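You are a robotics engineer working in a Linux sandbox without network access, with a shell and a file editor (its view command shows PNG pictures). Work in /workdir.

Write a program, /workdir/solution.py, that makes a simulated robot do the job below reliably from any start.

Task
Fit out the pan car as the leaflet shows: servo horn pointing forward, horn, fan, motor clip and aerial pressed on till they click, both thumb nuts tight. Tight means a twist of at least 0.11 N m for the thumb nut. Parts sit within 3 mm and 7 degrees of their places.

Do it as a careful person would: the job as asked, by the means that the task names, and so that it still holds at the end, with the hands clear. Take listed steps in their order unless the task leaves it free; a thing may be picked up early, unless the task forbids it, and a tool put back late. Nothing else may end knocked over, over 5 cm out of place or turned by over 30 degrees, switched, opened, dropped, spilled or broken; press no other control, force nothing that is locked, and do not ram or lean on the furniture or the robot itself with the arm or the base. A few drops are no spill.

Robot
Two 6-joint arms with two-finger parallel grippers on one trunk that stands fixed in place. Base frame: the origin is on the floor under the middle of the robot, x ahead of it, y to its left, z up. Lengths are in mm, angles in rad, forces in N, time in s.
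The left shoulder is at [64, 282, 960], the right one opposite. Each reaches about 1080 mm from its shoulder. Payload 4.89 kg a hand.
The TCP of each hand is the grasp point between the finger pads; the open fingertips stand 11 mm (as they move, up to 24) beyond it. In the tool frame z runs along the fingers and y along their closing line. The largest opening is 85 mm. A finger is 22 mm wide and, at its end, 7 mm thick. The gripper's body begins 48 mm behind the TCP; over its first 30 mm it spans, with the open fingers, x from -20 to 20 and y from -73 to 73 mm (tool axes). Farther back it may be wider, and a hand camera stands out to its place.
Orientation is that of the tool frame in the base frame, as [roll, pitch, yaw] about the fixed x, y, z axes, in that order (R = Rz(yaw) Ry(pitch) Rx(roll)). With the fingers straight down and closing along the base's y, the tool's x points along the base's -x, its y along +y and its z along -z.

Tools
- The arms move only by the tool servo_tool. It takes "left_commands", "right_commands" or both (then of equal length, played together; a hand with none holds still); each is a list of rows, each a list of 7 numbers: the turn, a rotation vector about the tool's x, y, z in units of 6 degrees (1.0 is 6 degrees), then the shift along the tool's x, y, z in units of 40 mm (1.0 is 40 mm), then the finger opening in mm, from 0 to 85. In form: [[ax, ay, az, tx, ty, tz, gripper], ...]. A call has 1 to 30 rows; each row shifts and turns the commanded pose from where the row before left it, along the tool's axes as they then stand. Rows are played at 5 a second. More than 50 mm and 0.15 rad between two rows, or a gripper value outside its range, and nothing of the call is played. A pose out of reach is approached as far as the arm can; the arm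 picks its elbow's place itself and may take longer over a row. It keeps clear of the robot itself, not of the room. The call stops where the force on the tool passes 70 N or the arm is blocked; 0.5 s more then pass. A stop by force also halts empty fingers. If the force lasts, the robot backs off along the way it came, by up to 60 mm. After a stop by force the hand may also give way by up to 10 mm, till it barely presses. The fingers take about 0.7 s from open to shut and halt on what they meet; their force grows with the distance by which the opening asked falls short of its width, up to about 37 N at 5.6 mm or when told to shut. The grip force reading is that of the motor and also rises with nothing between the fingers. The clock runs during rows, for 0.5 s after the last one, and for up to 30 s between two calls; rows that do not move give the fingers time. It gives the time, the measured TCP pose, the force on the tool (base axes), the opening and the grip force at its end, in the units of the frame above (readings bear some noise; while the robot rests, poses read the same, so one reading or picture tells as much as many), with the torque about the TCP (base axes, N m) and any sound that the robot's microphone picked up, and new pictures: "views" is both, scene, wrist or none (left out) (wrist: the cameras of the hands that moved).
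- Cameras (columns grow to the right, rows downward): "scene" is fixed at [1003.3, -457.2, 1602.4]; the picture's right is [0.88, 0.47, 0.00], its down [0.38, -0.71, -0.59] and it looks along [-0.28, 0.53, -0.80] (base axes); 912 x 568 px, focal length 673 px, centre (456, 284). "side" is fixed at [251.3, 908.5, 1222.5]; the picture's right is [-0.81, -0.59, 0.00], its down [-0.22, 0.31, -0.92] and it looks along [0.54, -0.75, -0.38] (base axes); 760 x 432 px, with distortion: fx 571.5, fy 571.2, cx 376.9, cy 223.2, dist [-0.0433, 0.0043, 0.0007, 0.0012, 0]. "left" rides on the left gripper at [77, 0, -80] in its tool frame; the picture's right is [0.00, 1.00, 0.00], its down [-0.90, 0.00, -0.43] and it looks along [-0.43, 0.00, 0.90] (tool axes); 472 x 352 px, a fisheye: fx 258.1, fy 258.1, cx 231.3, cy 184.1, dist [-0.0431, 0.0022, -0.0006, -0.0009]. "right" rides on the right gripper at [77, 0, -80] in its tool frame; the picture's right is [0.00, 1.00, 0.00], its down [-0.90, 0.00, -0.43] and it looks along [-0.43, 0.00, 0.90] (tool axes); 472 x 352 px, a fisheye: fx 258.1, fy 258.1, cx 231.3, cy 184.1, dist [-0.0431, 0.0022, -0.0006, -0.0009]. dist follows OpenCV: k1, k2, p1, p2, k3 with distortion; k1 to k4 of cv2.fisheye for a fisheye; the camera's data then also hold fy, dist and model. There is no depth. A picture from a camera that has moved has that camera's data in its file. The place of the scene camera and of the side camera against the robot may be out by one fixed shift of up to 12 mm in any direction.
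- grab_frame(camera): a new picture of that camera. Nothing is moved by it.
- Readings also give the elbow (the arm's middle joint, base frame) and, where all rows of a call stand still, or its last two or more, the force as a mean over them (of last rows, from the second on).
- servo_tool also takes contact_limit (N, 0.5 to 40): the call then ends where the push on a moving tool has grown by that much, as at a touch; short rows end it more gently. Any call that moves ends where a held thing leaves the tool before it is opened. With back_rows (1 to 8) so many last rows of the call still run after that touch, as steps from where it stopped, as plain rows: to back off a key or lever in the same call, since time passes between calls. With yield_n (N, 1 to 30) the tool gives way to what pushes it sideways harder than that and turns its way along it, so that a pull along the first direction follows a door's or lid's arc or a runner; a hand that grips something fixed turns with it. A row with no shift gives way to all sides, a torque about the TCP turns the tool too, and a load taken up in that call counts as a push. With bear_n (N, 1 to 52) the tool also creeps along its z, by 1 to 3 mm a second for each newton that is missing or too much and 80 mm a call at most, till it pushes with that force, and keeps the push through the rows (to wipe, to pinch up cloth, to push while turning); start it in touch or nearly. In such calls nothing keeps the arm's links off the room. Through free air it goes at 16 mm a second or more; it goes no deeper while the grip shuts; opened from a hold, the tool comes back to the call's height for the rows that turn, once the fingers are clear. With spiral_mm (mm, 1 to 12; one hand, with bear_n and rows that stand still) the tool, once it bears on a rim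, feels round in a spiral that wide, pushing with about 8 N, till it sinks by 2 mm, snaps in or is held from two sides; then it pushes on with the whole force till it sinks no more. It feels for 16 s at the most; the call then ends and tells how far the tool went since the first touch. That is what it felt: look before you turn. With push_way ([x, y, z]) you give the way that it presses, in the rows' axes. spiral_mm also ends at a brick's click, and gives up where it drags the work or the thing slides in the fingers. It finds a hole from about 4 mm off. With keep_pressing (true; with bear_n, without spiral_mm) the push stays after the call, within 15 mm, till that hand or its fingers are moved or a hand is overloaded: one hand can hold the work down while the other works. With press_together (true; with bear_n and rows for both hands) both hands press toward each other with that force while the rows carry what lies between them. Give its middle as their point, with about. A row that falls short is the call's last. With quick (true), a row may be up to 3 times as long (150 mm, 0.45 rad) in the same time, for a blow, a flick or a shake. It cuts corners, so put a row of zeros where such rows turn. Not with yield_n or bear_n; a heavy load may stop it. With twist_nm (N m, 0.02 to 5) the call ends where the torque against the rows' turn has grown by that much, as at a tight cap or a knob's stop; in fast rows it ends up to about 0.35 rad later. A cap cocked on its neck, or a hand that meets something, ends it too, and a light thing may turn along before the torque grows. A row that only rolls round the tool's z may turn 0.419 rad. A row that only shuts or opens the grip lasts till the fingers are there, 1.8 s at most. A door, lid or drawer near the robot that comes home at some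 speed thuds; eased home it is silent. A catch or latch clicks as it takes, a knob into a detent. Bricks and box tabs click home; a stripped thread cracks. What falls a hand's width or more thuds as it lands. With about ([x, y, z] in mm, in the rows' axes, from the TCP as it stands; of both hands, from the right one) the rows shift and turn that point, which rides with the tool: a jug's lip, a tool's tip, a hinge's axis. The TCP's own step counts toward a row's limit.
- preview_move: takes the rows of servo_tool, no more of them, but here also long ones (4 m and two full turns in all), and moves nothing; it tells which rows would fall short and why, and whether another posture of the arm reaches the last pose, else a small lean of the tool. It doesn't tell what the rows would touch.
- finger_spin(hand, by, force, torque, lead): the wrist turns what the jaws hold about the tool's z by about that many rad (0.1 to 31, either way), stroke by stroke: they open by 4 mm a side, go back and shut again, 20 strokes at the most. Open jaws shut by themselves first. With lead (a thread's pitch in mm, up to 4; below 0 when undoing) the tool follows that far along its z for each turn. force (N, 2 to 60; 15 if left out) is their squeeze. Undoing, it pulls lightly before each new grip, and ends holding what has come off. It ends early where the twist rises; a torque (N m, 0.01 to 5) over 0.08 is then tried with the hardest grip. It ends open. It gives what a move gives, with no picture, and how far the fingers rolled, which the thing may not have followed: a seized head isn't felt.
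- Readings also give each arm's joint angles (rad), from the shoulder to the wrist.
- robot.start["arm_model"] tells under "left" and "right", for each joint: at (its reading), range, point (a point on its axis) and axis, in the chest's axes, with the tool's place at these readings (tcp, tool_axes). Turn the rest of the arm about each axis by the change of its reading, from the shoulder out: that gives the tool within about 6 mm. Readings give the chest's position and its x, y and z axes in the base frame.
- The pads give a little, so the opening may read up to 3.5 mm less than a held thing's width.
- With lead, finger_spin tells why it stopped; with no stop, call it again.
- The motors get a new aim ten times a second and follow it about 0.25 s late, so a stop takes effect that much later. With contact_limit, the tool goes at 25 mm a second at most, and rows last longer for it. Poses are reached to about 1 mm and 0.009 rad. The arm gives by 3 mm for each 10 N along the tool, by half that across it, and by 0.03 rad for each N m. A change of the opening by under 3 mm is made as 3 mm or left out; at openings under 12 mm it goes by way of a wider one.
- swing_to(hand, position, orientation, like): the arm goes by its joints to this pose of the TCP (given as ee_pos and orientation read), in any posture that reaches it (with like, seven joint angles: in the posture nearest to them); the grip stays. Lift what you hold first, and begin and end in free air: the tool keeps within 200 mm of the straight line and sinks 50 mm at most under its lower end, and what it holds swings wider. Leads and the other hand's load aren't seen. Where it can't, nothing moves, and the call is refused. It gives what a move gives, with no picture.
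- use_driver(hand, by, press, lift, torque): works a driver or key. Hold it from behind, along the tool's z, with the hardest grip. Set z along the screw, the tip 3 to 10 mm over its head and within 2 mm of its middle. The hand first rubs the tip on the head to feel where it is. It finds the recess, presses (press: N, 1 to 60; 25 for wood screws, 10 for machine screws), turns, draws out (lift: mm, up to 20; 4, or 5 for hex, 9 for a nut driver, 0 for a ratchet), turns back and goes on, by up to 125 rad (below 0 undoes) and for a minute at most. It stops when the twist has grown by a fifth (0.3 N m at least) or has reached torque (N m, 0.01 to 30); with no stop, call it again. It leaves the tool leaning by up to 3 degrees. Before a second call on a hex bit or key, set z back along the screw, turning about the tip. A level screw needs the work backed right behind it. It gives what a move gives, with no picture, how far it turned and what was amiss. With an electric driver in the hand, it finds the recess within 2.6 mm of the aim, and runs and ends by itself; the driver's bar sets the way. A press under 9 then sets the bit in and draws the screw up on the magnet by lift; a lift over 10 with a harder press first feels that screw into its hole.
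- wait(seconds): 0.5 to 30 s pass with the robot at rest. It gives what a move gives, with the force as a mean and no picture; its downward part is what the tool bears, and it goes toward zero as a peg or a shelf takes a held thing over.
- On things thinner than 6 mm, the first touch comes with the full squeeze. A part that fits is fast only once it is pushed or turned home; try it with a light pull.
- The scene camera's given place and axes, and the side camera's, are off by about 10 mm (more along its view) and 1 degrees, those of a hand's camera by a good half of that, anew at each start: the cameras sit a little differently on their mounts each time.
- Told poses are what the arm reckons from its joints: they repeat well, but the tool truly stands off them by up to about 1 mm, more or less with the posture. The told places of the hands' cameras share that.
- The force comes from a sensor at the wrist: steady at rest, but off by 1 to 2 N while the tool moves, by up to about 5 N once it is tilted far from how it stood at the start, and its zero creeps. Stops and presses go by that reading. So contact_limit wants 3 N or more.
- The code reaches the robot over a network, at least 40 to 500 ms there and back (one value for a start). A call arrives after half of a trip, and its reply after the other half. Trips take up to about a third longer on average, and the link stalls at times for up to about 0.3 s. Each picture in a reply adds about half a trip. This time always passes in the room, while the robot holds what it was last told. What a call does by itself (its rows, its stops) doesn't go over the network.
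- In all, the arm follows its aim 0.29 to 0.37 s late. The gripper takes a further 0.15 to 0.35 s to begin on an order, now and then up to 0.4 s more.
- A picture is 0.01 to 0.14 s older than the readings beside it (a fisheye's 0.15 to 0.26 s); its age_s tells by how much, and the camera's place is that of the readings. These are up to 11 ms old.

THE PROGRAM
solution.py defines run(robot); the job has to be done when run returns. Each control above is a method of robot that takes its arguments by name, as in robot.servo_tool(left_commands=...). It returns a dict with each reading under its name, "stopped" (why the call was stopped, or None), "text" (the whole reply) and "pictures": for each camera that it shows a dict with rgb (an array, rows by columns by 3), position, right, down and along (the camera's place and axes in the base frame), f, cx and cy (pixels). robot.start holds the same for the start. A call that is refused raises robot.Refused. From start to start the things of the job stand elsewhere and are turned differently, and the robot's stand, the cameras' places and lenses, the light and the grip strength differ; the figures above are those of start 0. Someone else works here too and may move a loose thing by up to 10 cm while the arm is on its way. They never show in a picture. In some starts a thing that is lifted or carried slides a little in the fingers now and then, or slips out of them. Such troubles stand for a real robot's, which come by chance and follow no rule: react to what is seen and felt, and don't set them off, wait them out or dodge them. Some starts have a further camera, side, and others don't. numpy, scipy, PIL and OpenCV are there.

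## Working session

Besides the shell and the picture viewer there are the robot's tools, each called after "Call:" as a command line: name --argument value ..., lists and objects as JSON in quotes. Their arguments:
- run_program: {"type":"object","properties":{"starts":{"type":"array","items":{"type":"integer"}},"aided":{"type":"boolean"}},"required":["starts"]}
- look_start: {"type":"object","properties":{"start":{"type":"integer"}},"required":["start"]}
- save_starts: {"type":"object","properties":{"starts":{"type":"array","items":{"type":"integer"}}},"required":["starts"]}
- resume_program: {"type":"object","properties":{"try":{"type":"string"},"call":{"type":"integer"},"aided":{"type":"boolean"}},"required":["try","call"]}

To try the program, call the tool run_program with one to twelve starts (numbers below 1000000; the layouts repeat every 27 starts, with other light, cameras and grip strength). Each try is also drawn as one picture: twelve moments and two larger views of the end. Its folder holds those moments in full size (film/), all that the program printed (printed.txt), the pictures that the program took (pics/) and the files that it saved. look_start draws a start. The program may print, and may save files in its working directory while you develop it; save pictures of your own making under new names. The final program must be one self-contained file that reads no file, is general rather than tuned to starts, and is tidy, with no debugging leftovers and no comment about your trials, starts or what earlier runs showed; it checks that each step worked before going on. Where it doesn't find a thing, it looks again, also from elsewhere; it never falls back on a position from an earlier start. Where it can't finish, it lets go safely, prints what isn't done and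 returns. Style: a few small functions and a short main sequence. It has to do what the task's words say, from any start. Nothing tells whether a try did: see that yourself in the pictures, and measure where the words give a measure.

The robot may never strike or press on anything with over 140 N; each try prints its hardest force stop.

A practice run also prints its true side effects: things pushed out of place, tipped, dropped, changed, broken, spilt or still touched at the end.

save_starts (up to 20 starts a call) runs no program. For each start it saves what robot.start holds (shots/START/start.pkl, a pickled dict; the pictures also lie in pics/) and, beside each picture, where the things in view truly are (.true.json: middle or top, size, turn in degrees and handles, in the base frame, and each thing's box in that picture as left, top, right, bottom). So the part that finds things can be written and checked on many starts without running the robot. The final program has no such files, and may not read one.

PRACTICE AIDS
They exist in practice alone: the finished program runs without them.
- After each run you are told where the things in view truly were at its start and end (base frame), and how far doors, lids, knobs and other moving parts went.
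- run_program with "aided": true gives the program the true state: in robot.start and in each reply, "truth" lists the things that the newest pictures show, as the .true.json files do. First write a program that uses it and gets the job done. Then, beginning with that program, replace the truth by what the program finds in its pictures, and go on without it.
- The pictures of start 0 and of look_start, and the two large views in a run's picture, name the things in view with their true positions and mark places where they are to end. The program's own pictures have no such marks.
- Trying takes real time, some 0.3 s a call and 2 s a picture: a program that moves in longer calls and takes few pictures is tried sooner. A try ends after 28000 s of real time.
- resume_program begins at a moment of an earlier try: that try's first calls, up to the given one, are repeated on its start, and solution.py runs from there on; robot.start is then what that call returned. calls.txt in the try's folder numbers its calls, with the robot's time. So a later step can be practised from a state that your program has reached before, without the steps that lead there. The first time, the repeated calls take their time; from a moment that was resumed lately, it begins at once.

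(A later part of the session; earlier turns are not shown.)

```bash
cd /workdir && ls -la && wc -l src/*.py
```

```text
total 173668
drwxr-xr-x  8 agent agent     4096 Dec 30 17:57 .
drwxr-xr-x 22 root  root      4096 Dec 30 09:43 ..
-rw-r--r--  1 agent agent     5784 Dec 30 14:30 ba.py
-rw-r--r--  1 agent agent     2099 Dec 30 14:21 base0.py
-rwxr-xr-x  1 agent agent      111 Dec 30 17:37 build.sh
-rw-r--r--  1 agent agent 51073029 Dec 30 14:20 car0.pkl
-rw-r--r--  1 agent agent      740 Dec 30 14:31 crop.py
-rw-r--r--  1 agent agent     5040 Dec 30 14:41 dimfit.py
-rw-r--r--  1 agent agent  1497935 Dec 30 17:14 fing.pkl
-rw-r--r--  1 agent agent     1471 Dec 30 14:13 geo.py
-rw-r--r--  1 agent agent     1222 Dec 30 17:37 lib.py
-rw-r--r--  1 agent agent      552 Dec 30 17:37 m_survey.py
-rw-r--r--  1 agent agent     6002 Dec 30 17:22 models_fit.py
-rw-r--r--  1 agent agent     5930 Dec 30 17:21 models_q.py
-rw-r--r--  1 agent agent     1532 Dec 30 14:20 ortho.py
-rw-r--r--  1 agent agent 50867266 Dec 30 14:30 parts0_left.pkl
-rw-r--r--  1 agent agent 26553981 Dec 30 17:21 parts0_right.pkl
-rw-r--r--  1 agent agent 47653621 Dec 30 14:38 parts22.pkl
drwxr-xr-x  2 agent agent     4096 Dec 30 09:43 pics
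drwxr-xr-x 16 agent agent     4096 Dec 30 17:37 runs
drwxr-xr-x 29 agent agent     4096 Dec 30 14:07 shots
-rw-r--r--  1 agent agent    28279 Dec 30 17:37 solution.py
drwxr-xr-x  2 agent agent     4096 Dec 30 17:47 src
drwxr-xr-x  3 agent agent     4096 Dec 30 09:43 start0
-rw-r--r--  1 agent agent     1502 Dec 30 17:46 surv.py
-rw-r--r--  1 agent agent      697 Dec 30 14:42 t1.py
-rw-r--r--  1 agent agent      931 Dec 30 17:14 t2.py
-rw-r--r--  1 agent agent     1405 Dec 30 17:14 t3.py
-rw-r--r--  1 agent agent     2194 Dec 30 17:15 t4.py
-rw-r--r--  1 agent agent      679 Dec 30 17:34 t5.py
-rw-r--r--  1 agent agent      124 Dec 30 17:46 t6.py
-rw-r--r--  1 agent agent      499 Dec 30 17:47 t7.py
-rw-r--r--  1 agent agent      961 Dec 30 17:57 t8.py
-rw-r--r--  1 agent agent     1304 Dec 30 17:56 t9.py
-rw-r--r--  1 agent agent      924 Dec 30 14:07 tab.py
-rw-r--r--  1 agent agent      106 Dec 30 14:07 tools_view.py
drwxr-xr-x  2 agent agent     4096 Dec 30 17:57 v
  151 src/a_geometry.py
  189 src/b_models.py
  108 src/c_view.py
  117 src/d_find.py
  125 src/e_hand.py
   20 src/z_dev.py
  710 total
```

```bash
cd /workdir && cat src/a_geometry.py src/b_models.py
```

```text
"""Fits out the pan car, step by step as its leaflet shows.

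Every thing is described by a few solids. The hand cameras find the things by colour and then
measure them by fitting the solids' edges to the pictures. Lengths are in mm, angles in degrees,
poses are 4 x 4 matrices.
"""
import itertools
from dataclasses import dataclass
from functools import lru_cache

import cv2
import numpy as np
from scipy.spatial.transform import Rotation

TABLE = 740.0
DECK = 8.5


class Trouble(Exception):
    """A step did not go as it should."""


# ---------------------------------------------------------------- poses and solids

def frame(place, axes):
    T = np.eye(4)
    T[:3, :3], T[:3, 3] = axes, place
    return T


def shift(x=0.0, y=0.0, z=0.0):
    return frame((x, y, z), np.eye(3))


def turn(x=0.0, y=0.0, z=0.0):
    return frame(0, Rotation.from_rotvec(np.radians([x, y, z])).as_matrix())


def spin_of(T):
    return np.degrees(Rotation.from_matrix(T[:3, :3]).as_rotvec())


def inverse(T):
    return frame(-T[:3, 3] @ T[:3, :3], T[:3, :3].T)


def apply(T, points):
    return np.asarray(points) @ T[:3, :3].T + T[:3, 3]


def unit(v):
    return v / (np.linalg.norm(v, axis=-1, keepdims=True) + 1e-12)


def heading(T):
    return np.degrees(np.arctan2(T[1, 0] - T[0, 1], T[0, 0] + T[1, 1]))


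def gap(A, B):
    """Distance and angle between two poses."""
    return np.linalg.norm(A[:3, 3] - B[:3, 3]), np.linalg.norm(spin_of(inverse(A) @ B))


def prism(outline, low, high, colour='grey', along='z'):
    """A solid as its two end rings; the outline gives the two other coordinates in their order."""
    outline = np.asarray(outline, float)
    return np.array([np.insert(outline, 'xyz'.index(along), end, axis=1) for end in (low, high)]), colour


def circle(r, a=0.0, b=0.0, sides=24):
    t = np.arange(sides) * 2 * np.pi / sides
    return np.c_[a + r * np.cos(t), b + r * np.sin(t)]


def oblong(half_a, half_b, a=0.0, b=0.0):
    return np.array([(1, 1), (-1, 1), (-1, -1), (1, -1)]) * (half_a, half_b) + (a, b)


def mirrored(half):
    return list(half) + [(a, -b) for a, b in half[::-1]]


def mark(outline, z, colour='black'):
    """A label or hole on a level face."""
    return prism(outline, z, z, colour)


class Shape:
    """A union of solids: knows its edges and what it hides."""

    def __init__(self, solids, spacing=1.5):
        self.solids = solids
        self.corners = np.concatenate([rings.reshape(-1, 3) for rings, _ in solids])
        self.low, self.high = self.corners.min(0), self.corners.max(0)
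        self.middle = (self.low + self.high) / 2
        planes, edges, first, self.colours = [], [], 0, []
        for rings, colour in solids:
            n = rings.shape[1]
            area = unit(np.cross(rings[0], np.roll(rings[0], -1, 0)).sum(0))
            sides = unit(np.cross(np.roll(rings[0], -1, 0) - rings[0], area))
            rise = rings[1, 0] - rings[0, 0]
            up = unit(rise) if rise.any() else np.array([0, 0, 1.0])
            for i in range(n):
                a, b = first + i, first + (i + 1) % n
                edges.append((a + n, b + n, up, sides[i] if rise.any() else up, colour))
                if rise.any():
                    edges += [(a, b, -up, sides[i], colour), (a, a + n, sides[i - 1], sides[i], colour)]
            if rise.any():
                normals, on = np.r_[sides, [-up, up]], np.r_[rings[0], rings[:, 0]]
                planes.append(np.c_[normals, (normals * on).sum(1)])
                self.colours.append(colour)
            first += 2 * n
        self.planes = np.concatenate(planes).astype(np.float32)
        self.starts = np.cumsum([0] + [len(p) for p in planes[:-1]])
        if spacing:
            self.sample_edges(edges, spacing)

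    def sample_edges(self, edges, spacing):
        a, b, n1, n2, colours = (np.array(column) for column in zip(*edges))
        counts = np.ceil(np.linalg.norm(self.corners[b] - self.corners[a], axis=1) / spacing).astype(int)
        share = np.concatenate([(np.arange(c) + 0.5) / c for c in counts])[:, None]
        a, b, n1, n2, colours = (np.repeat(v, counts, axis=0) for v in (a, b, n1, n2, colours))
        points = self.corners[a] * (1 - share) + self.corners[b] * share
        cosine = (n1 * n2).sum(1)
        alike = colours[:, None] == np.array(self.colours)
        filled = sum((self.holds(points + 0.3 * (i * n1 + j * n2)) & alike).any(1).astype(int)
                     for i in (-1, 1) for j in (-1, 1))
        painted = (cosine > 0.9999) & (n1[:, 2] > 0.9999)
        keep = painted | np.where(cosine < 0.8, (filled != 2) & (filled != 4), ~self.holds(points + 0.3 * n1).any(1))
        self.ends, self.share = (a[keep], b[keep]), share[keep]
        self.points, self.tangents = points[keep], unit(self.corners[b] - self.corners[a])[keep]
        self.faces, self.sharp = (n1[keep], n2[keep]), (painted | (cosine < 0.8))[keep]

    def holds(self, points):
        outside = points.astype(np.float32) @ self.planes[:, :3].T - self.planes[:, 3]
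        return np.maximum.reduceat(outside, self.starts, axis=1) < 0

    def hides(self, eye, points, margin=-0.25):
        """Whether the shape, grown by margin, lies between the eye and each point (in its own frame)."""
        room = self.planes[:, 3] + margin - self.planes[:, :3] @ eye.astype(np.float32)
        speed = (points - eye).astype(np.float32) @ self.planes[:, :3].T + np.float32(1e-7)
        t = room / speed
        enter = np.maximum.reduceat(np.where(speed < 0, t, 0), self.starts, axis=1)
        leave = np.minimum.reduceat(np.where(speed > 0, t, 1), self.starts, axis=1)
        return (enter < leave).any(1)

    def outline_from(self, eye):
        """Indices of the edge points that show from the eye (in the shape's frame)."""
        one, two = ((normals * (eye - self.points)).sum(1) > 0 for normals in self.faces)
        shown = np.flatnonzero((one | two) & (self.sharp | (one != two)))
        return shown[~self.hides(eye, self.points[shown])]

# ---------------------------------------------------------------- the things of the job

def transponder():
    return [prism(oblong(8.9, 10.8), 0, 13.6, 'red'), mark(oblong(7.2, 3.7), 13.6, 'white')]


def servo():
    body = oblong(9.8, 19.8)
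    return [prism(body, 0, 15.5, 'purple'), prism(body, 15.5, 24.5), prism(body, 24.5, 32.6, 'purple'),
            prism(oblong(8.9, 27), 25.2, 27, 'purple'), prism(circle(8.3, 0, -10), 32.6, 37.6, 'purple'),
            prism(circle(2.3, 0, -10, 12), 37.6, 43, 'brass')]


def horn():
    return [prism(circle(7), 0, 9.2, 'white'), prism(mirrored([(4, 5.6), (24, 3.5)]), 0, 4.4, 'white'),
            mark(circle(2.8, sides=12), 9.2), prism(circle(2, 19.8, sides=8), 7.4, 9)]


def controller():
    return ([prism(oblong(18.6, 15.8), 0, 15, 'blue'), prism(oblong(17, 15), 15, 19.6, 'blue')]
            + [prism(circle(1.2, x, y, 8), 19.6, 23.4) for x, y in oblong(11.6, 11.6)])


def receiver():
    return [prism(oblong(17.8, 11.8), 0, 15.8, 'white')] + [
        mark(oblong(2.9, 1.1, x, y), 15.8) for x in (-13.5, 13.5) for y in (-6, -2, 2, 6)]


def fan():
    return ([prism(oblong(15, 15), 0, 10, 'black'), mark(circle(13), 10), mark(circle(4.5, sides=12), 10, 'white')]
            + [mark(circle(2.1, x, y, 8), 10) for x, y in oblong(11.6, 11.6)])


def motor():
    can = circle(18, 0, 18, 32)
    return [prism(can, 17, 25.5, 'black', 'y'), prism(can, -20, 17, 'grey', 'y'), prism(can, -25.5, -20, 'purple', 'y'),
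            prism(circle(10.3, 0, 18), -38.6, -31.8, 'black', 'y')]


def clip():
    arc = circle(1)[1:12]
    inner, outer = (np.r_[[(r, 0)], r * arc + (0, 1.8), [(-r, 0)]] for r in (18.7, 23.3))
    return [prism([inner[i], outer[i], outer[i + 1], inner[i + 1]], -6.8, 6.8, 'red', 'y') for i in range(12)]


def battery():
    return [prism(oblong(23.2, 47.7), 0, 25, 'yellow'), mark(oblong(16.8, 40.4), 25)]


def strap():
    return ([prism(oblong(7.9, 67.8), 0, 3.2, 'orange'), prism(oblong(7.9, 46.3), 3.2, 10, 'orange')]
            + [mark(circle(3.2, 0, y, 12), 3.2, 'carbon') for y in (-60, 60)])


def nut():
    return [prism(circle(9.2), 3, 13, 'brass'), prism(circle(4), 0, 3, 'brass'), mark(circle(3, sides=12), 13)]


def foam():
    outline = mirrored([(-19.9, 64.8), (-7.8, 65.7), (4.9, 57.3), (14.6, 38), (17.8, 14.5)])
    return [prism(outline, 0, 17.6, 'black')] + [mark(circle(3.7, -7, y, 12), 17.6) for y in (-30, 30)]


def brace():
    return ([prism(mirrored([(8.9, 36), (6, 39.7), (-6, 39.7), (-8.9, 36)]), 0, 8.6, 'green')]
            + [mark(circle(r, 0, y, 12), 8.6) for r, y in ((3.6, -30), (4.5, -14), (4.5, 0), (4.5, 14), (3.6, 30))])


def aerial():
    return [prism(circle(7.5), 0, 13, 'pink'), prism(circle(1.8, sides=12), 13, 78, 'pink'),
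            prism(circle(2.2, sides=12), 78, 85, 'black')]


def pocket(x, y, half_x, half_y, floor, rim):
    return ([prism(oblong(0.1, half_y, x + s * half_x, y), floor, rim, 'black') for s in (-1, 1)]
            + [prism(oblong(half_x, 0.1, x, y + s * half_y), floor, rim, 'black') for s in (-1, 1)])


def chassis():
    """x is forward, y to the car's left, z up from the table."""
    plate = [(-166.5, 28.5), (-160.3, 39.7), (-149, 41.3), (-79.1, 42.4), (-69.7, 56.4), (-52.5, 67.9), (-29.3, 67.8),
             (-19.6, 58.2), (50, 57.5), (92, 35.9), (125.7, 35), (136.2, 44), (167.2, 43.8), (173.3, 30)]
    solids = [mark(mirrored(plate), DECK, 'carbon'), prism(oblong(13.5, 17, 113.4), DECK, 18.8, 'black'),
              prism(circle(7.1, 23.5, 4), DECK, 9.5, 'black'), prism(circle(2.3, 23.5, 4, 12), 9.5, 22.7, 'black'),
              prism(circle(25, -145.6, 27.8), -38.1, -32, 'cream', 'y'),
              prism(circle(2.9, -145.6, 27.8, 12), -62, 62, 'black', 'y'),
              prism(oblong(11.7, 1.5, -108.5, 28.6), DECK, 36, 'blue'),
              prism(oblong(11.7, 1.3, -108.5, -29.3), DECK, 21.7, 'blue')]
    solids += pocket(-40.5, 0, 26.3, 51, DECK, 17) + pocket(23.5, 37.5, 21, 15.1, DECK, 14)
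    solids += pocket(23.5, -34.5, 22, 19.2, DECK, 14.8) + pocket(71.5, 9.9, 13.1, 23.2, DECK, 20.5)
    solids += pocket(113.4, 0, 12, 14, 18.8, 23.7)
    for s in (-1, 1):
        solids += [prism(circle(4.7, -40.5, s * 60, 16), DECK, 34.2, 'blue'),
                   prism(circle(2.3, -40.5, s * 60, 12), 34.2, 46),
                   prism(circle(2.7, 155.5, s * 30, 12), DECK, 56.5, 'black'),
                   prism(circle(27.8, -145.6, 27.8, 32), s * 62, s * 96.2, 'black', 'y'),
                   prism(circle(27.8, 112.5, 27.8, 32), s * 72, s * 94, 'black', 'y'),
                   prism([(97, s * 18), (126, s * 18), (118.6, s * 65.3), (106, s * 65.3)], 13, 13.5, 'black'),
                   prism(oblong(2.6, 5.3, -108.5 + s * 20.7, 18.5), DECK, 26.7, 'blue'),
                   prism(oblong(2.6, 3.8, -108.5 + s * 20.7, -18.1), DECK, 26.7, 'blue')]
        solids += [mark(circle(2.6, x, s * y, 8), DECK, 'grey') for x, y in ((-160.6, 24.2), (-88.6, 34), (-74.6, 30.1))]
    return solids


def fingertip(opening):
    """How far the fingertips stand beyond the TCP."""
    return np.sqrt(57.5 ** 2 - (opening / 2 - 5.5) ** 2) - 33


def gripper(opening):
    """The fingers and their links, in the tool frame."""
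    def link(y, z, radius, to_y, to_z):
        ends = np.r_[circle(radius, y, z, 16), circle(radius, to_y, to_z, 16)]
        return cv2.convexHull(np.float32(ends))[:, 0]

    y, z = opening / 2, fingertip(opening)
    pad = [(10.8, z - 37.2), (10.8, z - 3), (8, z - 0.1), (-8, z - 0.1), (-10.8, z - 3), (-10.8, z - 37.2)]
    solids = []
    for s in (-1, 1):
        solids += [prism(pad, s * (y + 0.2), s * (y + 1.8), 'black', 'y'), prism(pad, s * (y + 1.8), s * (y + 7), 'grey', 'y'),
                   prism(link(s * (y + 8.5), z - 44.3, 6.2, s * 13.2, -77), -10.8, 10.8, 'black', 'x'),
                   prism(link(s * (y + 25.7), z - 51.4, 6, s * (45 + 0.42 * y), -84), -11.8, 11.8, 'black', 'x')]
    return solids


def lattice(boxes, spacing):
    """Points on the skin of boxes, each given by its x, y and z ranges and mirrored in y."""
    points = []
    for box in boxes:
        steps = [np.linspace(a, b, int(np.ceil((b - a) / spacing)) + 1) for a, b in box]
        grid = np.array(list(itertools.product(*steps)))
        points += [grid[(grid[..., None] == box).any((1, 2))]]
    return np.concatenate(points + [p * (1, -1, 1) for p in points]).astype(np.float32)


@lru_cache(None)
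def hand_points(least, most):
    """Points on the fingers, and on the rest of the hand, as it works between two openings."""
    y, wide, z = least / 2, most / 2, fingertip(least)
    fingers = [((-11, 11), (y, wide + 7.5), (z - 10, z)), ((-11, 11), (wide + 10, wide + 11), (z - 22, z - 12))]
    bulk = [((-8, 8), (y + 4, wide + 7), (z - 38, z - 24)), ((-14, 14), (y, wide + 28), (z - 60, z - 41)),
            ((-18, 18), (8, 46 + 0.5 * wide), (-84, -48)), ((-42, 42), (8, 38), (-290, -80)),
            ((62, 100), (8, 44), (-110, -84)), ((-70, -44), (8, 24), (-135, -86))]
    return lattice(fingers, 4), lattice(bulk, 16)


@dataclass(eq=False)
class Part:
    """A part: its seat on the car, how deep it goes in, how it is fastened and where it can be pinched."""
    name: str
    shape: Shape
    seat: tuple
    entry: float
    symmetry: int
    pinches: list
    fastening: str = ''
    pose: np.ndarray = None
    fitted: bool = False

    def twins(self, T):
        """The poses in which the part looks as it does at T."""
        return [T @ turn(z=360 * i / self.symmetry) for i in range(self.symmetry)]


def parts_list():
    """The parts in the leaflet's order. A pinch is a centre, a closing axis and a width."""
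    def block(z, x, y):
        return [((0, 0, z), 'x', x), ((0, 0, z), 'y', y)]

    def bar(z, x):
        return [((0, 0, z), 'x', x)]

    return [
        Part('transponder', Shape(transponder()), (113.4, 0, 19), 5, 2, block(8, 17.8, 21.6)),
        Part('servo', Shape(servo()), (71.5, 9.9, DECK), 12, 1, bar(20, 19.6)),
        Part('horn', Shape(horn(), 1), (71.5, 0, 46.1), 6, 1, [((0, 0, 5), 'y', 14)], 'press'),
        Part('speed controller', Shape(controller()), (23.5, -34.5, DECK), 6.5, 2, block(11, 37.2, 31.6)),
        Part('receiver', Shape(receiver()), (23.5, 37.5, DECK), 5.5, 2, block(10, 35.6, 23.6)),
        Part('fan', Shape(fan()), (23.5, -34.5, 28.1), 4, 4, bar(5, 30), 'press'),
        Part('motor', Shape(motor()), (-108.5, 0, 9.8), 26, 1, bar(18, 36)),
        Part('motor clip', Shape(clip()), (-108.5, 18.5, 26), 10, 2, bar(3, 46.6) + [((0, 0, 21), 'y', 13.6)], 'press'),
        Part('battery', Shape(battery(), 2), (-40.5, 0, DECK), 8.5, 2, bar(14, 46.4)),
        Part('strap', Shape(strap(), 2), (-40.5, 0, 34.2), 12, 2, bar(5, 15.8)),
        Part('left thumb nut', Shape(nut(), 1), (-40.5, 60, 37.4), 8.6, 24, bar(8, 18.4), 'screw'),
        Part('right thumb nut', Shape(nut(), 1), (-40.5, -60, 37.4), 8.6, 24, bar(8, 18.4), 'screw'),
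        Part('foam bumper', Shape(foam(), 2), (162.5, 0, DECK), 48, 1, [((-1, 0, 9), 'x', 37.7)]),
        Part('brace', Shape(brace()), (155.5, 0, 26.1), 30.5, 2, bar(4.3, 17.8)),
        Part('aerial', Shape(aerial()), (23.5, 4, 9.5), 13, 24, bar(22, 3.6) + bar(7, 15), 'press')]
```

```bash
cd /workdir && cat src/c_view.py src/d_find.py src/e_hand.py src/z_dev.py
```

```text
# ---------------------------------------------------------------- measuring in pictures

def stress_hue(change):
    """Weighs a change of colour a little more than a change of brightness."""
    return 1.3 * change - 0.4 * change.mean(-1, keepdims=True)


class View:
    """A hand camera's picture, with the camera's pose and the posed shapes that stand in its way."""

    def __init__(self, picture, eye, blockers=()):
        self.picture, self.rgb = picture, picture['rgb']
        self.focal, self.centre = np.array([picture['f'], picture['fy']]), np.array([picture['cx'], picture['cy']])
        self.bend = np.r_[picture['dist'][::-1], 1]
        self.eye, self.blockers = eye, list(blockers)
        self.smooth = cv2.GaussianBlur(self.rgb.astype(np.float32), (0, 0), 0.7)
        dx, dy = (stress_hue(cv2.Sobel(self.smooth, -1, *order, scale=1 / 8)) for order in ((1, 0), (0, 1)))
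        tensor = np.dstack([(dx * dx).sum(-1), (dx * dy).sum(-1), (dy * dy).sum(-1)])
        self.tensor = cv2.GaussianBlur(tensor / (4 + 0.06 * self.smooth.mean(-1, keepdims=True)) ** 2, (0, 0), 0.8)

    def project(self, points):
        local = apply(inverse(self.eye), points)
        r = np.hypot(local[..., 0], local[..., 1]) + 1e-9
        angle = np.arctan2(r, local[..., 2])
        return self.centre + self.focal * local[..., :2] * (angle * np.polyval(self.bend, angle ** 2) / r)[..., None]

    def inside(self, pixels, border=5):
        size = np.array(self.rgb.shape[1::-1])
        return (((pixels > border) & (pixels < size - 1 - border)).all(-1)
                & (np.linalg.norm(pixels - self.centre, axis=-1) < 0.52 * size[0] - border))

    def sees(self, points, others=()):
        seen = self.inside(self.project(points))
        for shape, T in self.blockers + list(others):
            back = inverse(T)
            seen[seen] = ~shape.hides(apply(back, self.eye[:3, 3]), apply(back, points[seen]), margin=0.6)
        return seen


def sample(image, pixels):
    return cv2.remap(image, pixels.astype(np.float32), None, cv2.INTER_LINEAR)


class Edges:
    """The edge points of a posed shape that show in a view."""

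    def __init__(self, view, shape, T, others=()):
        index = shape.outline_from(apply(inverse(T), view.eye[:3, 3]))
        index = index[view.sees(apply(T, shape.points[index]), others)]
        if len(index) < 8:
            raise Trouble('too little of it shows')
        self.view, self.points = view, shape.points[index]
        self.pixels = self.at(T)
        self.along = unit(view.project(apply(T, self.points + 0.1 * shape.tangents[index])) - self.pixels)
        self.across = self.along[:, ::-1] * (1, -1)

    def at(self, T):
        return self.view.project(apply(T, self.points))

    def strength(self, pixels):
        """The mean contrast across the edges, for each set of places in the picture."""
        u, v = self.across.T
        square = (sample(self.view.tensor, pixels) * np.c_[u * u, 2 * u * v, v * v].astype(np.float32)).sum(-1)
        return (square / (1 + square)).mean(-1)

    def peaks(self, reach):
        """For each point the offset in pixels of the strong edge near it, and that edge's weight."""
        steps = np.arange(-reach - 0.5, reach + 1, 0.5)
        lines = self.pixels[:, None] + steps[:, None] * self.across[:, None]
        colours = sum(sample(self.view.smooth, lines + k * self.along[:, None]) for k in (-1.5, 0, 1.5)) / 3
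        change = np.linalg.norm(stress_hue(colours[:, 2:] - colours[:, :-2]), axis=-1)
        c, steps = change / (4 + 0.06 * colours.mean((1, 2)))[:, None], steps[2:-2]
        crest = (c[:, 1:-1] >= c[:, :-2]) & (c[:, 1:-1] > c[:, 2:])
        best = (crest * np.minimum(c[:, 1:-1], 3) * np.exp(-(steps / reach) ** 2)).argmax(1)
        before, at, after = (c[np.arange(len(c)), best + k] for k in range(3))
        fine = np.clip(0.25 * (after - before) / np.maximum(2 * at - before - after, 1e-6), -0.25, 0.25)
        return steps[best] + fine, crest.any(1) * at ** 2 / (1 + at ** 2)


def fit(shape, T, view, spread, axes=np.eye(3), others=()):
    """Lays the shape's edges on the picture's; returns the pose and the share of its edges that were met.

    spread tells how far T may be off: along the given axes, then about them.
    """
    pivot, spread = frame(apply(T, shape.middle), axes), np.array(spread, float)

    def posed(x):
        return pivot @ shift(*(x * spread)[:3]) @ turn(*(x * spread)[3:]) @ inverse(pivot) @ T

    def linearise(x):
        edges = Edges(view, shape, posed(x), others)
        return edges, np.stack([(edges.at(posed(x + 0.01 * d)) - edges.pixels) / 0.01 for d in np.eye(6)])

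    x = np.zeros(6)
    for scale in (1.3, 0.4):
        edges, motion = linearise(x)
        steps = scale * np.r_[np.zeros((1, 6)), np.random.default_rng(0).normal(size=(1500, 6))]
        merit = edges.strength(edges.pixels + np.tensordot(steps, motion, 1))
        x = x + steps[np.argmax(merit - 0.001 * ((x + steps) ** 2).sum(1))]
    for reach in (3, 2, 2, 1.5):
        edges, motion = linearise(x)
        slopes, (offsets, weights), step = (motion * edges.across).sum(-1), edges.peaks(reach), np.zeros(6)
        for _ in range(6):
            trust = weights / (1 + (4 * (offsets - step @ slopes) / reach) ** 2)
            step = np.linalg.solve((slopes * trust) @ slopes.T + np.eye(6), (slopes * trust) @ offsets - x)
        x = x + step
    return posed(x), trust.mean()

# ---------------------------------------------------------------- finding things

def tones(rgb):
    """Brightness and two hues, on a scale where exposure and colour cast are mere offsets."""
    mix = np.array([[0.25, 0.25, 0.25], [0.9, -0.9, 0], [0.45, 0.45, -0.9]], np.float32)
    return np.log(np.asarray(rgb, np.float32) + 25) @ mix.T


PAINTS = {name: tones(rgb) for name, rgb in dict(
    table=(120, 120, 120), grey=(140, 135, 128), white=(205, 202, 202), black=(52, 51, 51), carbon=(82, 78, 74),
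    red=(190, 55, 52), purple=(108, 62, 138), blue=(12, 68, 108), yellow=(215, 185, 70), brass=(175, 150, 80),
    orange=(210, 112, 58), green=(75, 168, 92), pink=(195, 78, 132), wood=(205, 165, 115), cream=(175, 168, 138)).items()}


def paint(shape, T, eye, project, size):
    """Draws a posed shape as seen from the eye: its tones against the table's, and where it covers."""
    image, cover = np.zeros((*size, 3), np.float32), np.zeros(size, np.uint8)
    faces_eye = (eye - T[:3, 3]) @ T[:3, 2] > shape.high[2]
    for rings, colour in sorted(shape.solids, key=lambda solid: apply(T, solid[0])[..., 2].max()):
        pixels, flat = np.int32(np.round(16 * project(apply(T, rings)))), (rings[0] == rings[1]).all()
        if faces_eye or not flat:
            outline = [pixels[0] if flat else cv2.convexHull(pixels.reshape(-1, 2))]
            cv2.fillPoly(image, outline, (PAINTS[colour] - PAINTS['table']).tolist(), shift=4)
            cv2.fillPoly(cover, outline, 1, shift=4)
    return image, cover


def disc(radius):
    return cv2.getStructuringElement(cv2.MORPH_ELLIPSE, (2 * radius + 1,) * 2)


def open_field(view):
    """The pixels of a view that lie in the picture's circle and off the hand."""
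    size = view.rgb.shape[:2]
    field = view.inside(np.dstack(np.meshgrid(np.arange(size[1]), np.arange(size[0]))), 2)
    for shape, T in view.blockers:
        field &= cv2.dilate(paint(shape, T, view.eye[:3, 3], view.project, size)[1], disc(5)) == 0
    return field.astype(np.float32)


class Chart:
    """Views of a stretch of the table, laid over each other as seen from straight above."""

    def __init__(self, views, low, high, cell):
        self.views, self.low, self.cell = views, np.array(low, float), cell
        self.places = np.dstack(np.meshgrid(*(np.arange(a, b, cell) for a, b in zip(low, high))))
        self.fields, self.layers = [open_field(view) for view in views], {}

    def points(self, height):
        return np.insert(self.places.astype(np.float32), 2, TABLE + height, axis=2)

    def layer(self, height):
        """The mean tones at a height; the steeper and nearer a view, the more it counts."""
        if height not in self.layers:
            points, total, weight = self.points(height), 0, 1e-9
            for view, field in zip(self.views, self.fields):
                pixels, rays, shades = view.project(points), view.eye[:3, 3] - points, tones(view.smooth)
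                share = sample(cv2.blur(cv2.erode(field, disc(4)), (9, 9)), pixels) * unit(rays)[..., 2] ** 16
                total = total + share[..., None] * sample(shades - np.median(shades[field > 0], axis=0), pixels)
                weight = weight + share
            self.layers[height] = np.float32(total / weight[..., None])
        return self.layers[height]

    def bare(self):
        """Where some view shows the plain table top."""
        points, bare = self.points(0), False
        for view, field in zip(self.views, self.fields):
            shades = tones(cv2.GaussianBlur(view.smooth, (0, 0), 1))
            rough = np.linalg.norm(cv2.morphologyEx(shades, cv2.MORPH_GRADIENT, disc(1)), axis=-1)
            hue = np.linalg.norm((shades - np.median(shades[field > 0], axis=0))[..., 1:], axis=-1)
            plain = (field > 0) & (rough < 0.02 + 1.5 * np.percentile(rough[field > 0], 35)) & (hue < 0.15)
            _, patches, sizes, _ = cv2.connectedComponentsWithStats(cv2.erode(np.uint8(plain), disc(1)))
            wide = cv2.dilate(np.uint8((patches > 0) & (sizes[patches, cv2.CC_STAT_AREA] > 4000)), disc(2))
            bare = bare | (sample(wide, view.project(points)) > 0)
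        return bare

    def cells(self, points):
        return (points[..., :2] - self.low) / self.cell

    def footprints(self, things, margin):
        cover = np.zeros(self.places.shape[:2], np.uint8)
        for shape, T in things:
            cover |= paint(shape, T, T[:3, 3] + (0, 0, 1e4), self.cells, cover.shape)[1]
        return cv2.dilate(cover, disc(round(margin / self.cell))) > 0

    def likeness(self, shape, T):
        """How well the shape, lying as T has it at the origin, matches each place."""
        half = int(np.linalg.norm(apply(T, shape.corners)[:, :2], axis=1).max() / self.cell * 1.1) + 6
        size = 2 * half + 1
        image, cover = paint(shape, T, np.array([0, 0, 1e4]), lambda p: 4 * (p[..., :2] / self.cell + half) + 1.5, (4 * size,) * 2)
        window = np.float32(cv2.dilate(cv2.resize(cover, (size, size)), disc(4 + half // 12)))
        image = cv2.resize(cv2.GaussianBlur(image, (0, 0), 3.6), (size, size))
        image = (image - image[window > 0].mean(0)) * window[..., None]
        layer, energy = self.layer(22 if 22 < apply(T, shape.corners)[:, 2].max() < 50 else 10), (image ** 2).sum()
        product = sum(cv2.filter2D(layer[..., k], -1, image[..., k]) for k in range(3))
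        sums = cv2.filter2D(np.dstack([layer, (layer ** 2).sum(-1)]), -1, window)
        variance = np.maximum(sums[..., 3] - (sums[..., :3] ** 2).sum(-1) / window.sum(), 0)
        return product / np.sqrt(energy * (variance + 0.1 * energy))

    def search(self, shape, rests, symmetry, allowed):
        """The likeliest poses of a shape at up to three different places, with their scores."""
        poses = [turn(z=yaw) @ rest for rest in rests for yaw in np.arange(0, 360 / symmetry, 15)]
        scores = np.array([self.likeness(shape, T) for T in poses])
        best, found = scores.max(0) * allowed, []
        for _ in range(3):
            at = np.unravel_index(best.argmax(), best.shape)
            found += [(best[at], shift(*self.places[at], TABLE) @ poses[scores[:, at[0], at[1]].argmax()])]
            best[np.linalg.norm(self.places - self.places[at], axis=-1) < 20] = 0
        return found


def lying(shape, R):
    """The pose in which the shape, turned by R, lies on the table's plane, centred on the origin."""
    corners = apply(R, shape.corners)
    x, y, _ = (corners.min(0) + corners.max(0)) / 2
    return shift(-x, -y, -corners[:, 2].min()) @ R

# ---------------------------------------------------------------- the hands

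DOWN = turn(y=180)
STRETCH = 812


def raised(T, height):
    return shift(z=height) @ T


def tilt(T):
    """How far the fingers are from pointing straight down."""
    return np.degrees(np.arccos(np.clip(-T[..., 2, 2], -1, 1)))


@lru_cache(None)
def gripper_shape(opening):
    return Shape(gripper(opening) + [prism(oblong(19, 25), -90, -48)], 0)


class Hand:
    """One arm. Rows build on the commanded pose, so that pose is tracked here."""

    def __init__(self, robot, side):
        self.robot, self.side, self.reply = robot, side, robot.start
        self.sign = 1 if side == 'left' else -1
        self.base = np.add(robot.start['chest position'], robot.start['arm_model'][side]['point'][0])
        self.pose, self.opening, self.load, self.hold = self.measured(), 85.0, None, None
        camera = robot.start['pictures'][side]
        axes = Rotation.from_matrix(np.c_[camera['right'], camera['down'], camera['along']]).as_matrix()
        self.mount = inverse(self.pose) @ frame(camera['position'], axes)

    def reading(self, name):
        return np.array(self.reply[f'{self.side}_{name}'], float)

    def measured(self):
        return frame(self.reading('ee_pos'), Rotation.from_euler('xyz', self.reading('orientation')).as_matrix())

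    def posture(self, T):
        """For tool poses: the span of the two long links, the last joint's angle and the arm's bearing."""
        wrist = T[..., :3, 3] - 242 * T[..., :3, 2] - self.base
        bearing = (np.arctan2(wrist[..., 1], wrist[..., 0])
                   + self.sign * np.arcsin(134 / np.maximum(np.linalg.norm(wrist[..., :2], axis=-1), 135)))
        side = np.stack([-np.sin(bearing), np.cos(bearing), 0 * bearing], axis=-1)
        link = unit(np.cross(T[..., :3, 2], side))
        roll = np.arctan2(-(T[..., :3, 1] * link).sum(-1), -(T[..., :3, 0] * link).sum(-1))
        return np.linalg.norm(wrist - 100 * link + self.sign * 134 * side, axis=-1), np.degrees(roll), np.degrees(bearing)

    def reaches(self, T):
        span, roll, _ = self.posture(T)
        return (span < STRETCH) & (abs(roll) < 168)

    def drawn_in(self, T):
        """The pose, moved towards the arm's foot as far as is needed to reach it."""
        inward = shift(*unit(self.base[:2] - T[:2, 3]))
        while self.posture(T)[0] > STRETCH + 2:
            T = inward @ T
        return T

    def way(self, start, goal):
        """Poses a row apart, easing in and out, and turning the way that the last joint allows."""
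        def coordinates(T):
            lean = unit(np.cross((0, 0, -1), T[:3, 2])) * tilt(T)
            _, roll, bearing = self.posture(T)
            yaw = heading(turn(*-lean) @ T @ DOWN)
            return np.r_[T[:3, 3], lean, yaw + 360 * round((roll + bearing - yaw) / 360)]

        a, b = coordinates(start), coordinates(goal)
        length = max(np.linalg.norm((b - a)[:3]) / 42, (np.linalg.norm((b - a)[3:6]) + abs(b - a)[6]) / 8)
        pace = np.r_[0.35, np.ones(int(np.ceil(length - 0.7))), 0.35] if length > 0.15 else np.ones(1)
        steps = a + np.cumsum(pace)[:, None] / pace.sum() * (b - a)
        return [self.drawn_in(shift(*c[:3]) @ turn(*c[3:6]) @ turn(z=c[6]) @ DOWN) for c in steps]

    def play(self, poses, look=False, **options):
        """Plays poses as rows; returns why the robot stopped short, if it did."""
        while poses:
            batch, poses, rows = poses[:30], poses[30:], []
            for T in batch:
                step, self.pose = inverse(self.pose) @ T, T
                rows.append(np.r_[spin_of(step) / 6, step[:3, 3] / 40, self.opening].tolist())
            views = 'wrist' if look and not poses else 'none'
            self.reply = self.robot.servo_tool(**{f'{self.side}_commands': rows}, views=views, **options)
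            DEV.called(self, rows, options)  #D
            distance, angle = gap(self.pose, self.measured())
            if self.reply['stopped'] or options or distance > 4 or angle > 2:
                self.pose = self.measured()
            if self.reply['stopped']:
                return self.reply['stopped']
        return None

    def move(self, *goals, rest=0, look=False, **options):
        poses = [self.pose]
        for goal in goals:
            poses += self.way(poses[-1], goal)
        return self.play(poses[1:] + poses[-1:] * max(rest, 2 * look), look, **options)

    def set_opening(self, opening):
        self.opening = float(np.clip(opening, 0, 85))
        self.play([self.pose] * 3)

    def view(self):
        """What the camera sees from where the hand rests."""
        if self.side not in self.reply.get('pictures', {}):
            self.move(look=True)
        error = inverse(self.pose) @ self.measured()
        DEV.log('      read-cmd', DEV.rv(error))  #D
        self.pose = self.pose @ shift(*0.4 * error[:3, 3]) @ turn(*0.25 * spin_of(error))
        fingers = gripper_shape(round(float(self.reading('gripper_width'))))
        return View(self.reply['pictures'][self.side], self.pose @ self.mount, [(fingers, self.pose)])

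    def calibrate(self, views):
        """Finds how the camera truly sits, from the open fingers, which stand still in all its pictures."""
        still = dict(views[0].picture, rgb=np.percentile([view.rgb for view in views], 60, axis=0))
        view, fingers, best = View(still, self.mount), Shape(gripper(85), 1), (0, None)
        for offset in itertools.product((-5, 5), repeat=3):
            T = shift(*offset)
            for spread in ((3, 3, 3, 0.2, 0.2, 0.2), (1, 1, 1, 0.5, 0.5, 0.5)):
                T, met = fit(fingers, T, view, spread)
            best = max(best, (met, T), key=lambda result: result[0])
        if best[0] < 0.35:
            raise Trouble(f'the {self.side} camera does not show its fingers')
        self.mount = inverse(best[1]) @ self.mount
        for view in views:
            view.eye = view.blockers[0][1] @ self.mount

class Dev:
    def __init__(s):
        s.f=None;s.views=[];s.ims=[];s.n=0;s.calls=0
    def log(s,*a):
        if s.f is None:s.f=open('dev.txt','w')
        np.set_printoptions(suppress=True,linewidth=250,precision=2)
        print(*[round(float(v),2) if isinstance(v,(float,np.floating)) else v for v in a],file=s.f,flush=True)
    def rv(s,T):return np.r_[T[:3,3],np.degrees(Rotation.from_matrix(T[:3,:3]).as_rotvec())]
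    def called(s,h,rows,o):
        r=h.reply;s.calls+=1
        extra=[l for l in r['text'].split('\n') if not l.startswith(('t:','left_','right_','chest','left joints allow','right joints allow'))]
        s.log(f'   #{s.calls} t{r["t"]}',h.side[0],len(rows),o or '','at',h.measured()[:3,3],'err',h.measured()[:3,3]-h.pose[:3,3],'F',h.reading('force'),'w',h.reading('gripper_width'),h.reading('finger_force'),r['stopped'] or '',' | '.join(extra)[:400])
    def told(s,h,T):
        s.log('      told-cmd',s.rv(inverse(h.pose)@T))
    def keep(s,tag,v,**k):
        s.views.append(dict(tag=tag,picture=v.picture,eye=v.eye,pose=v.blockers[0][1],**k))
    def dump(s):
        import pickle;pickle.dump(s.views,open('views.pkl','wb'))
DEV=Dev()
```

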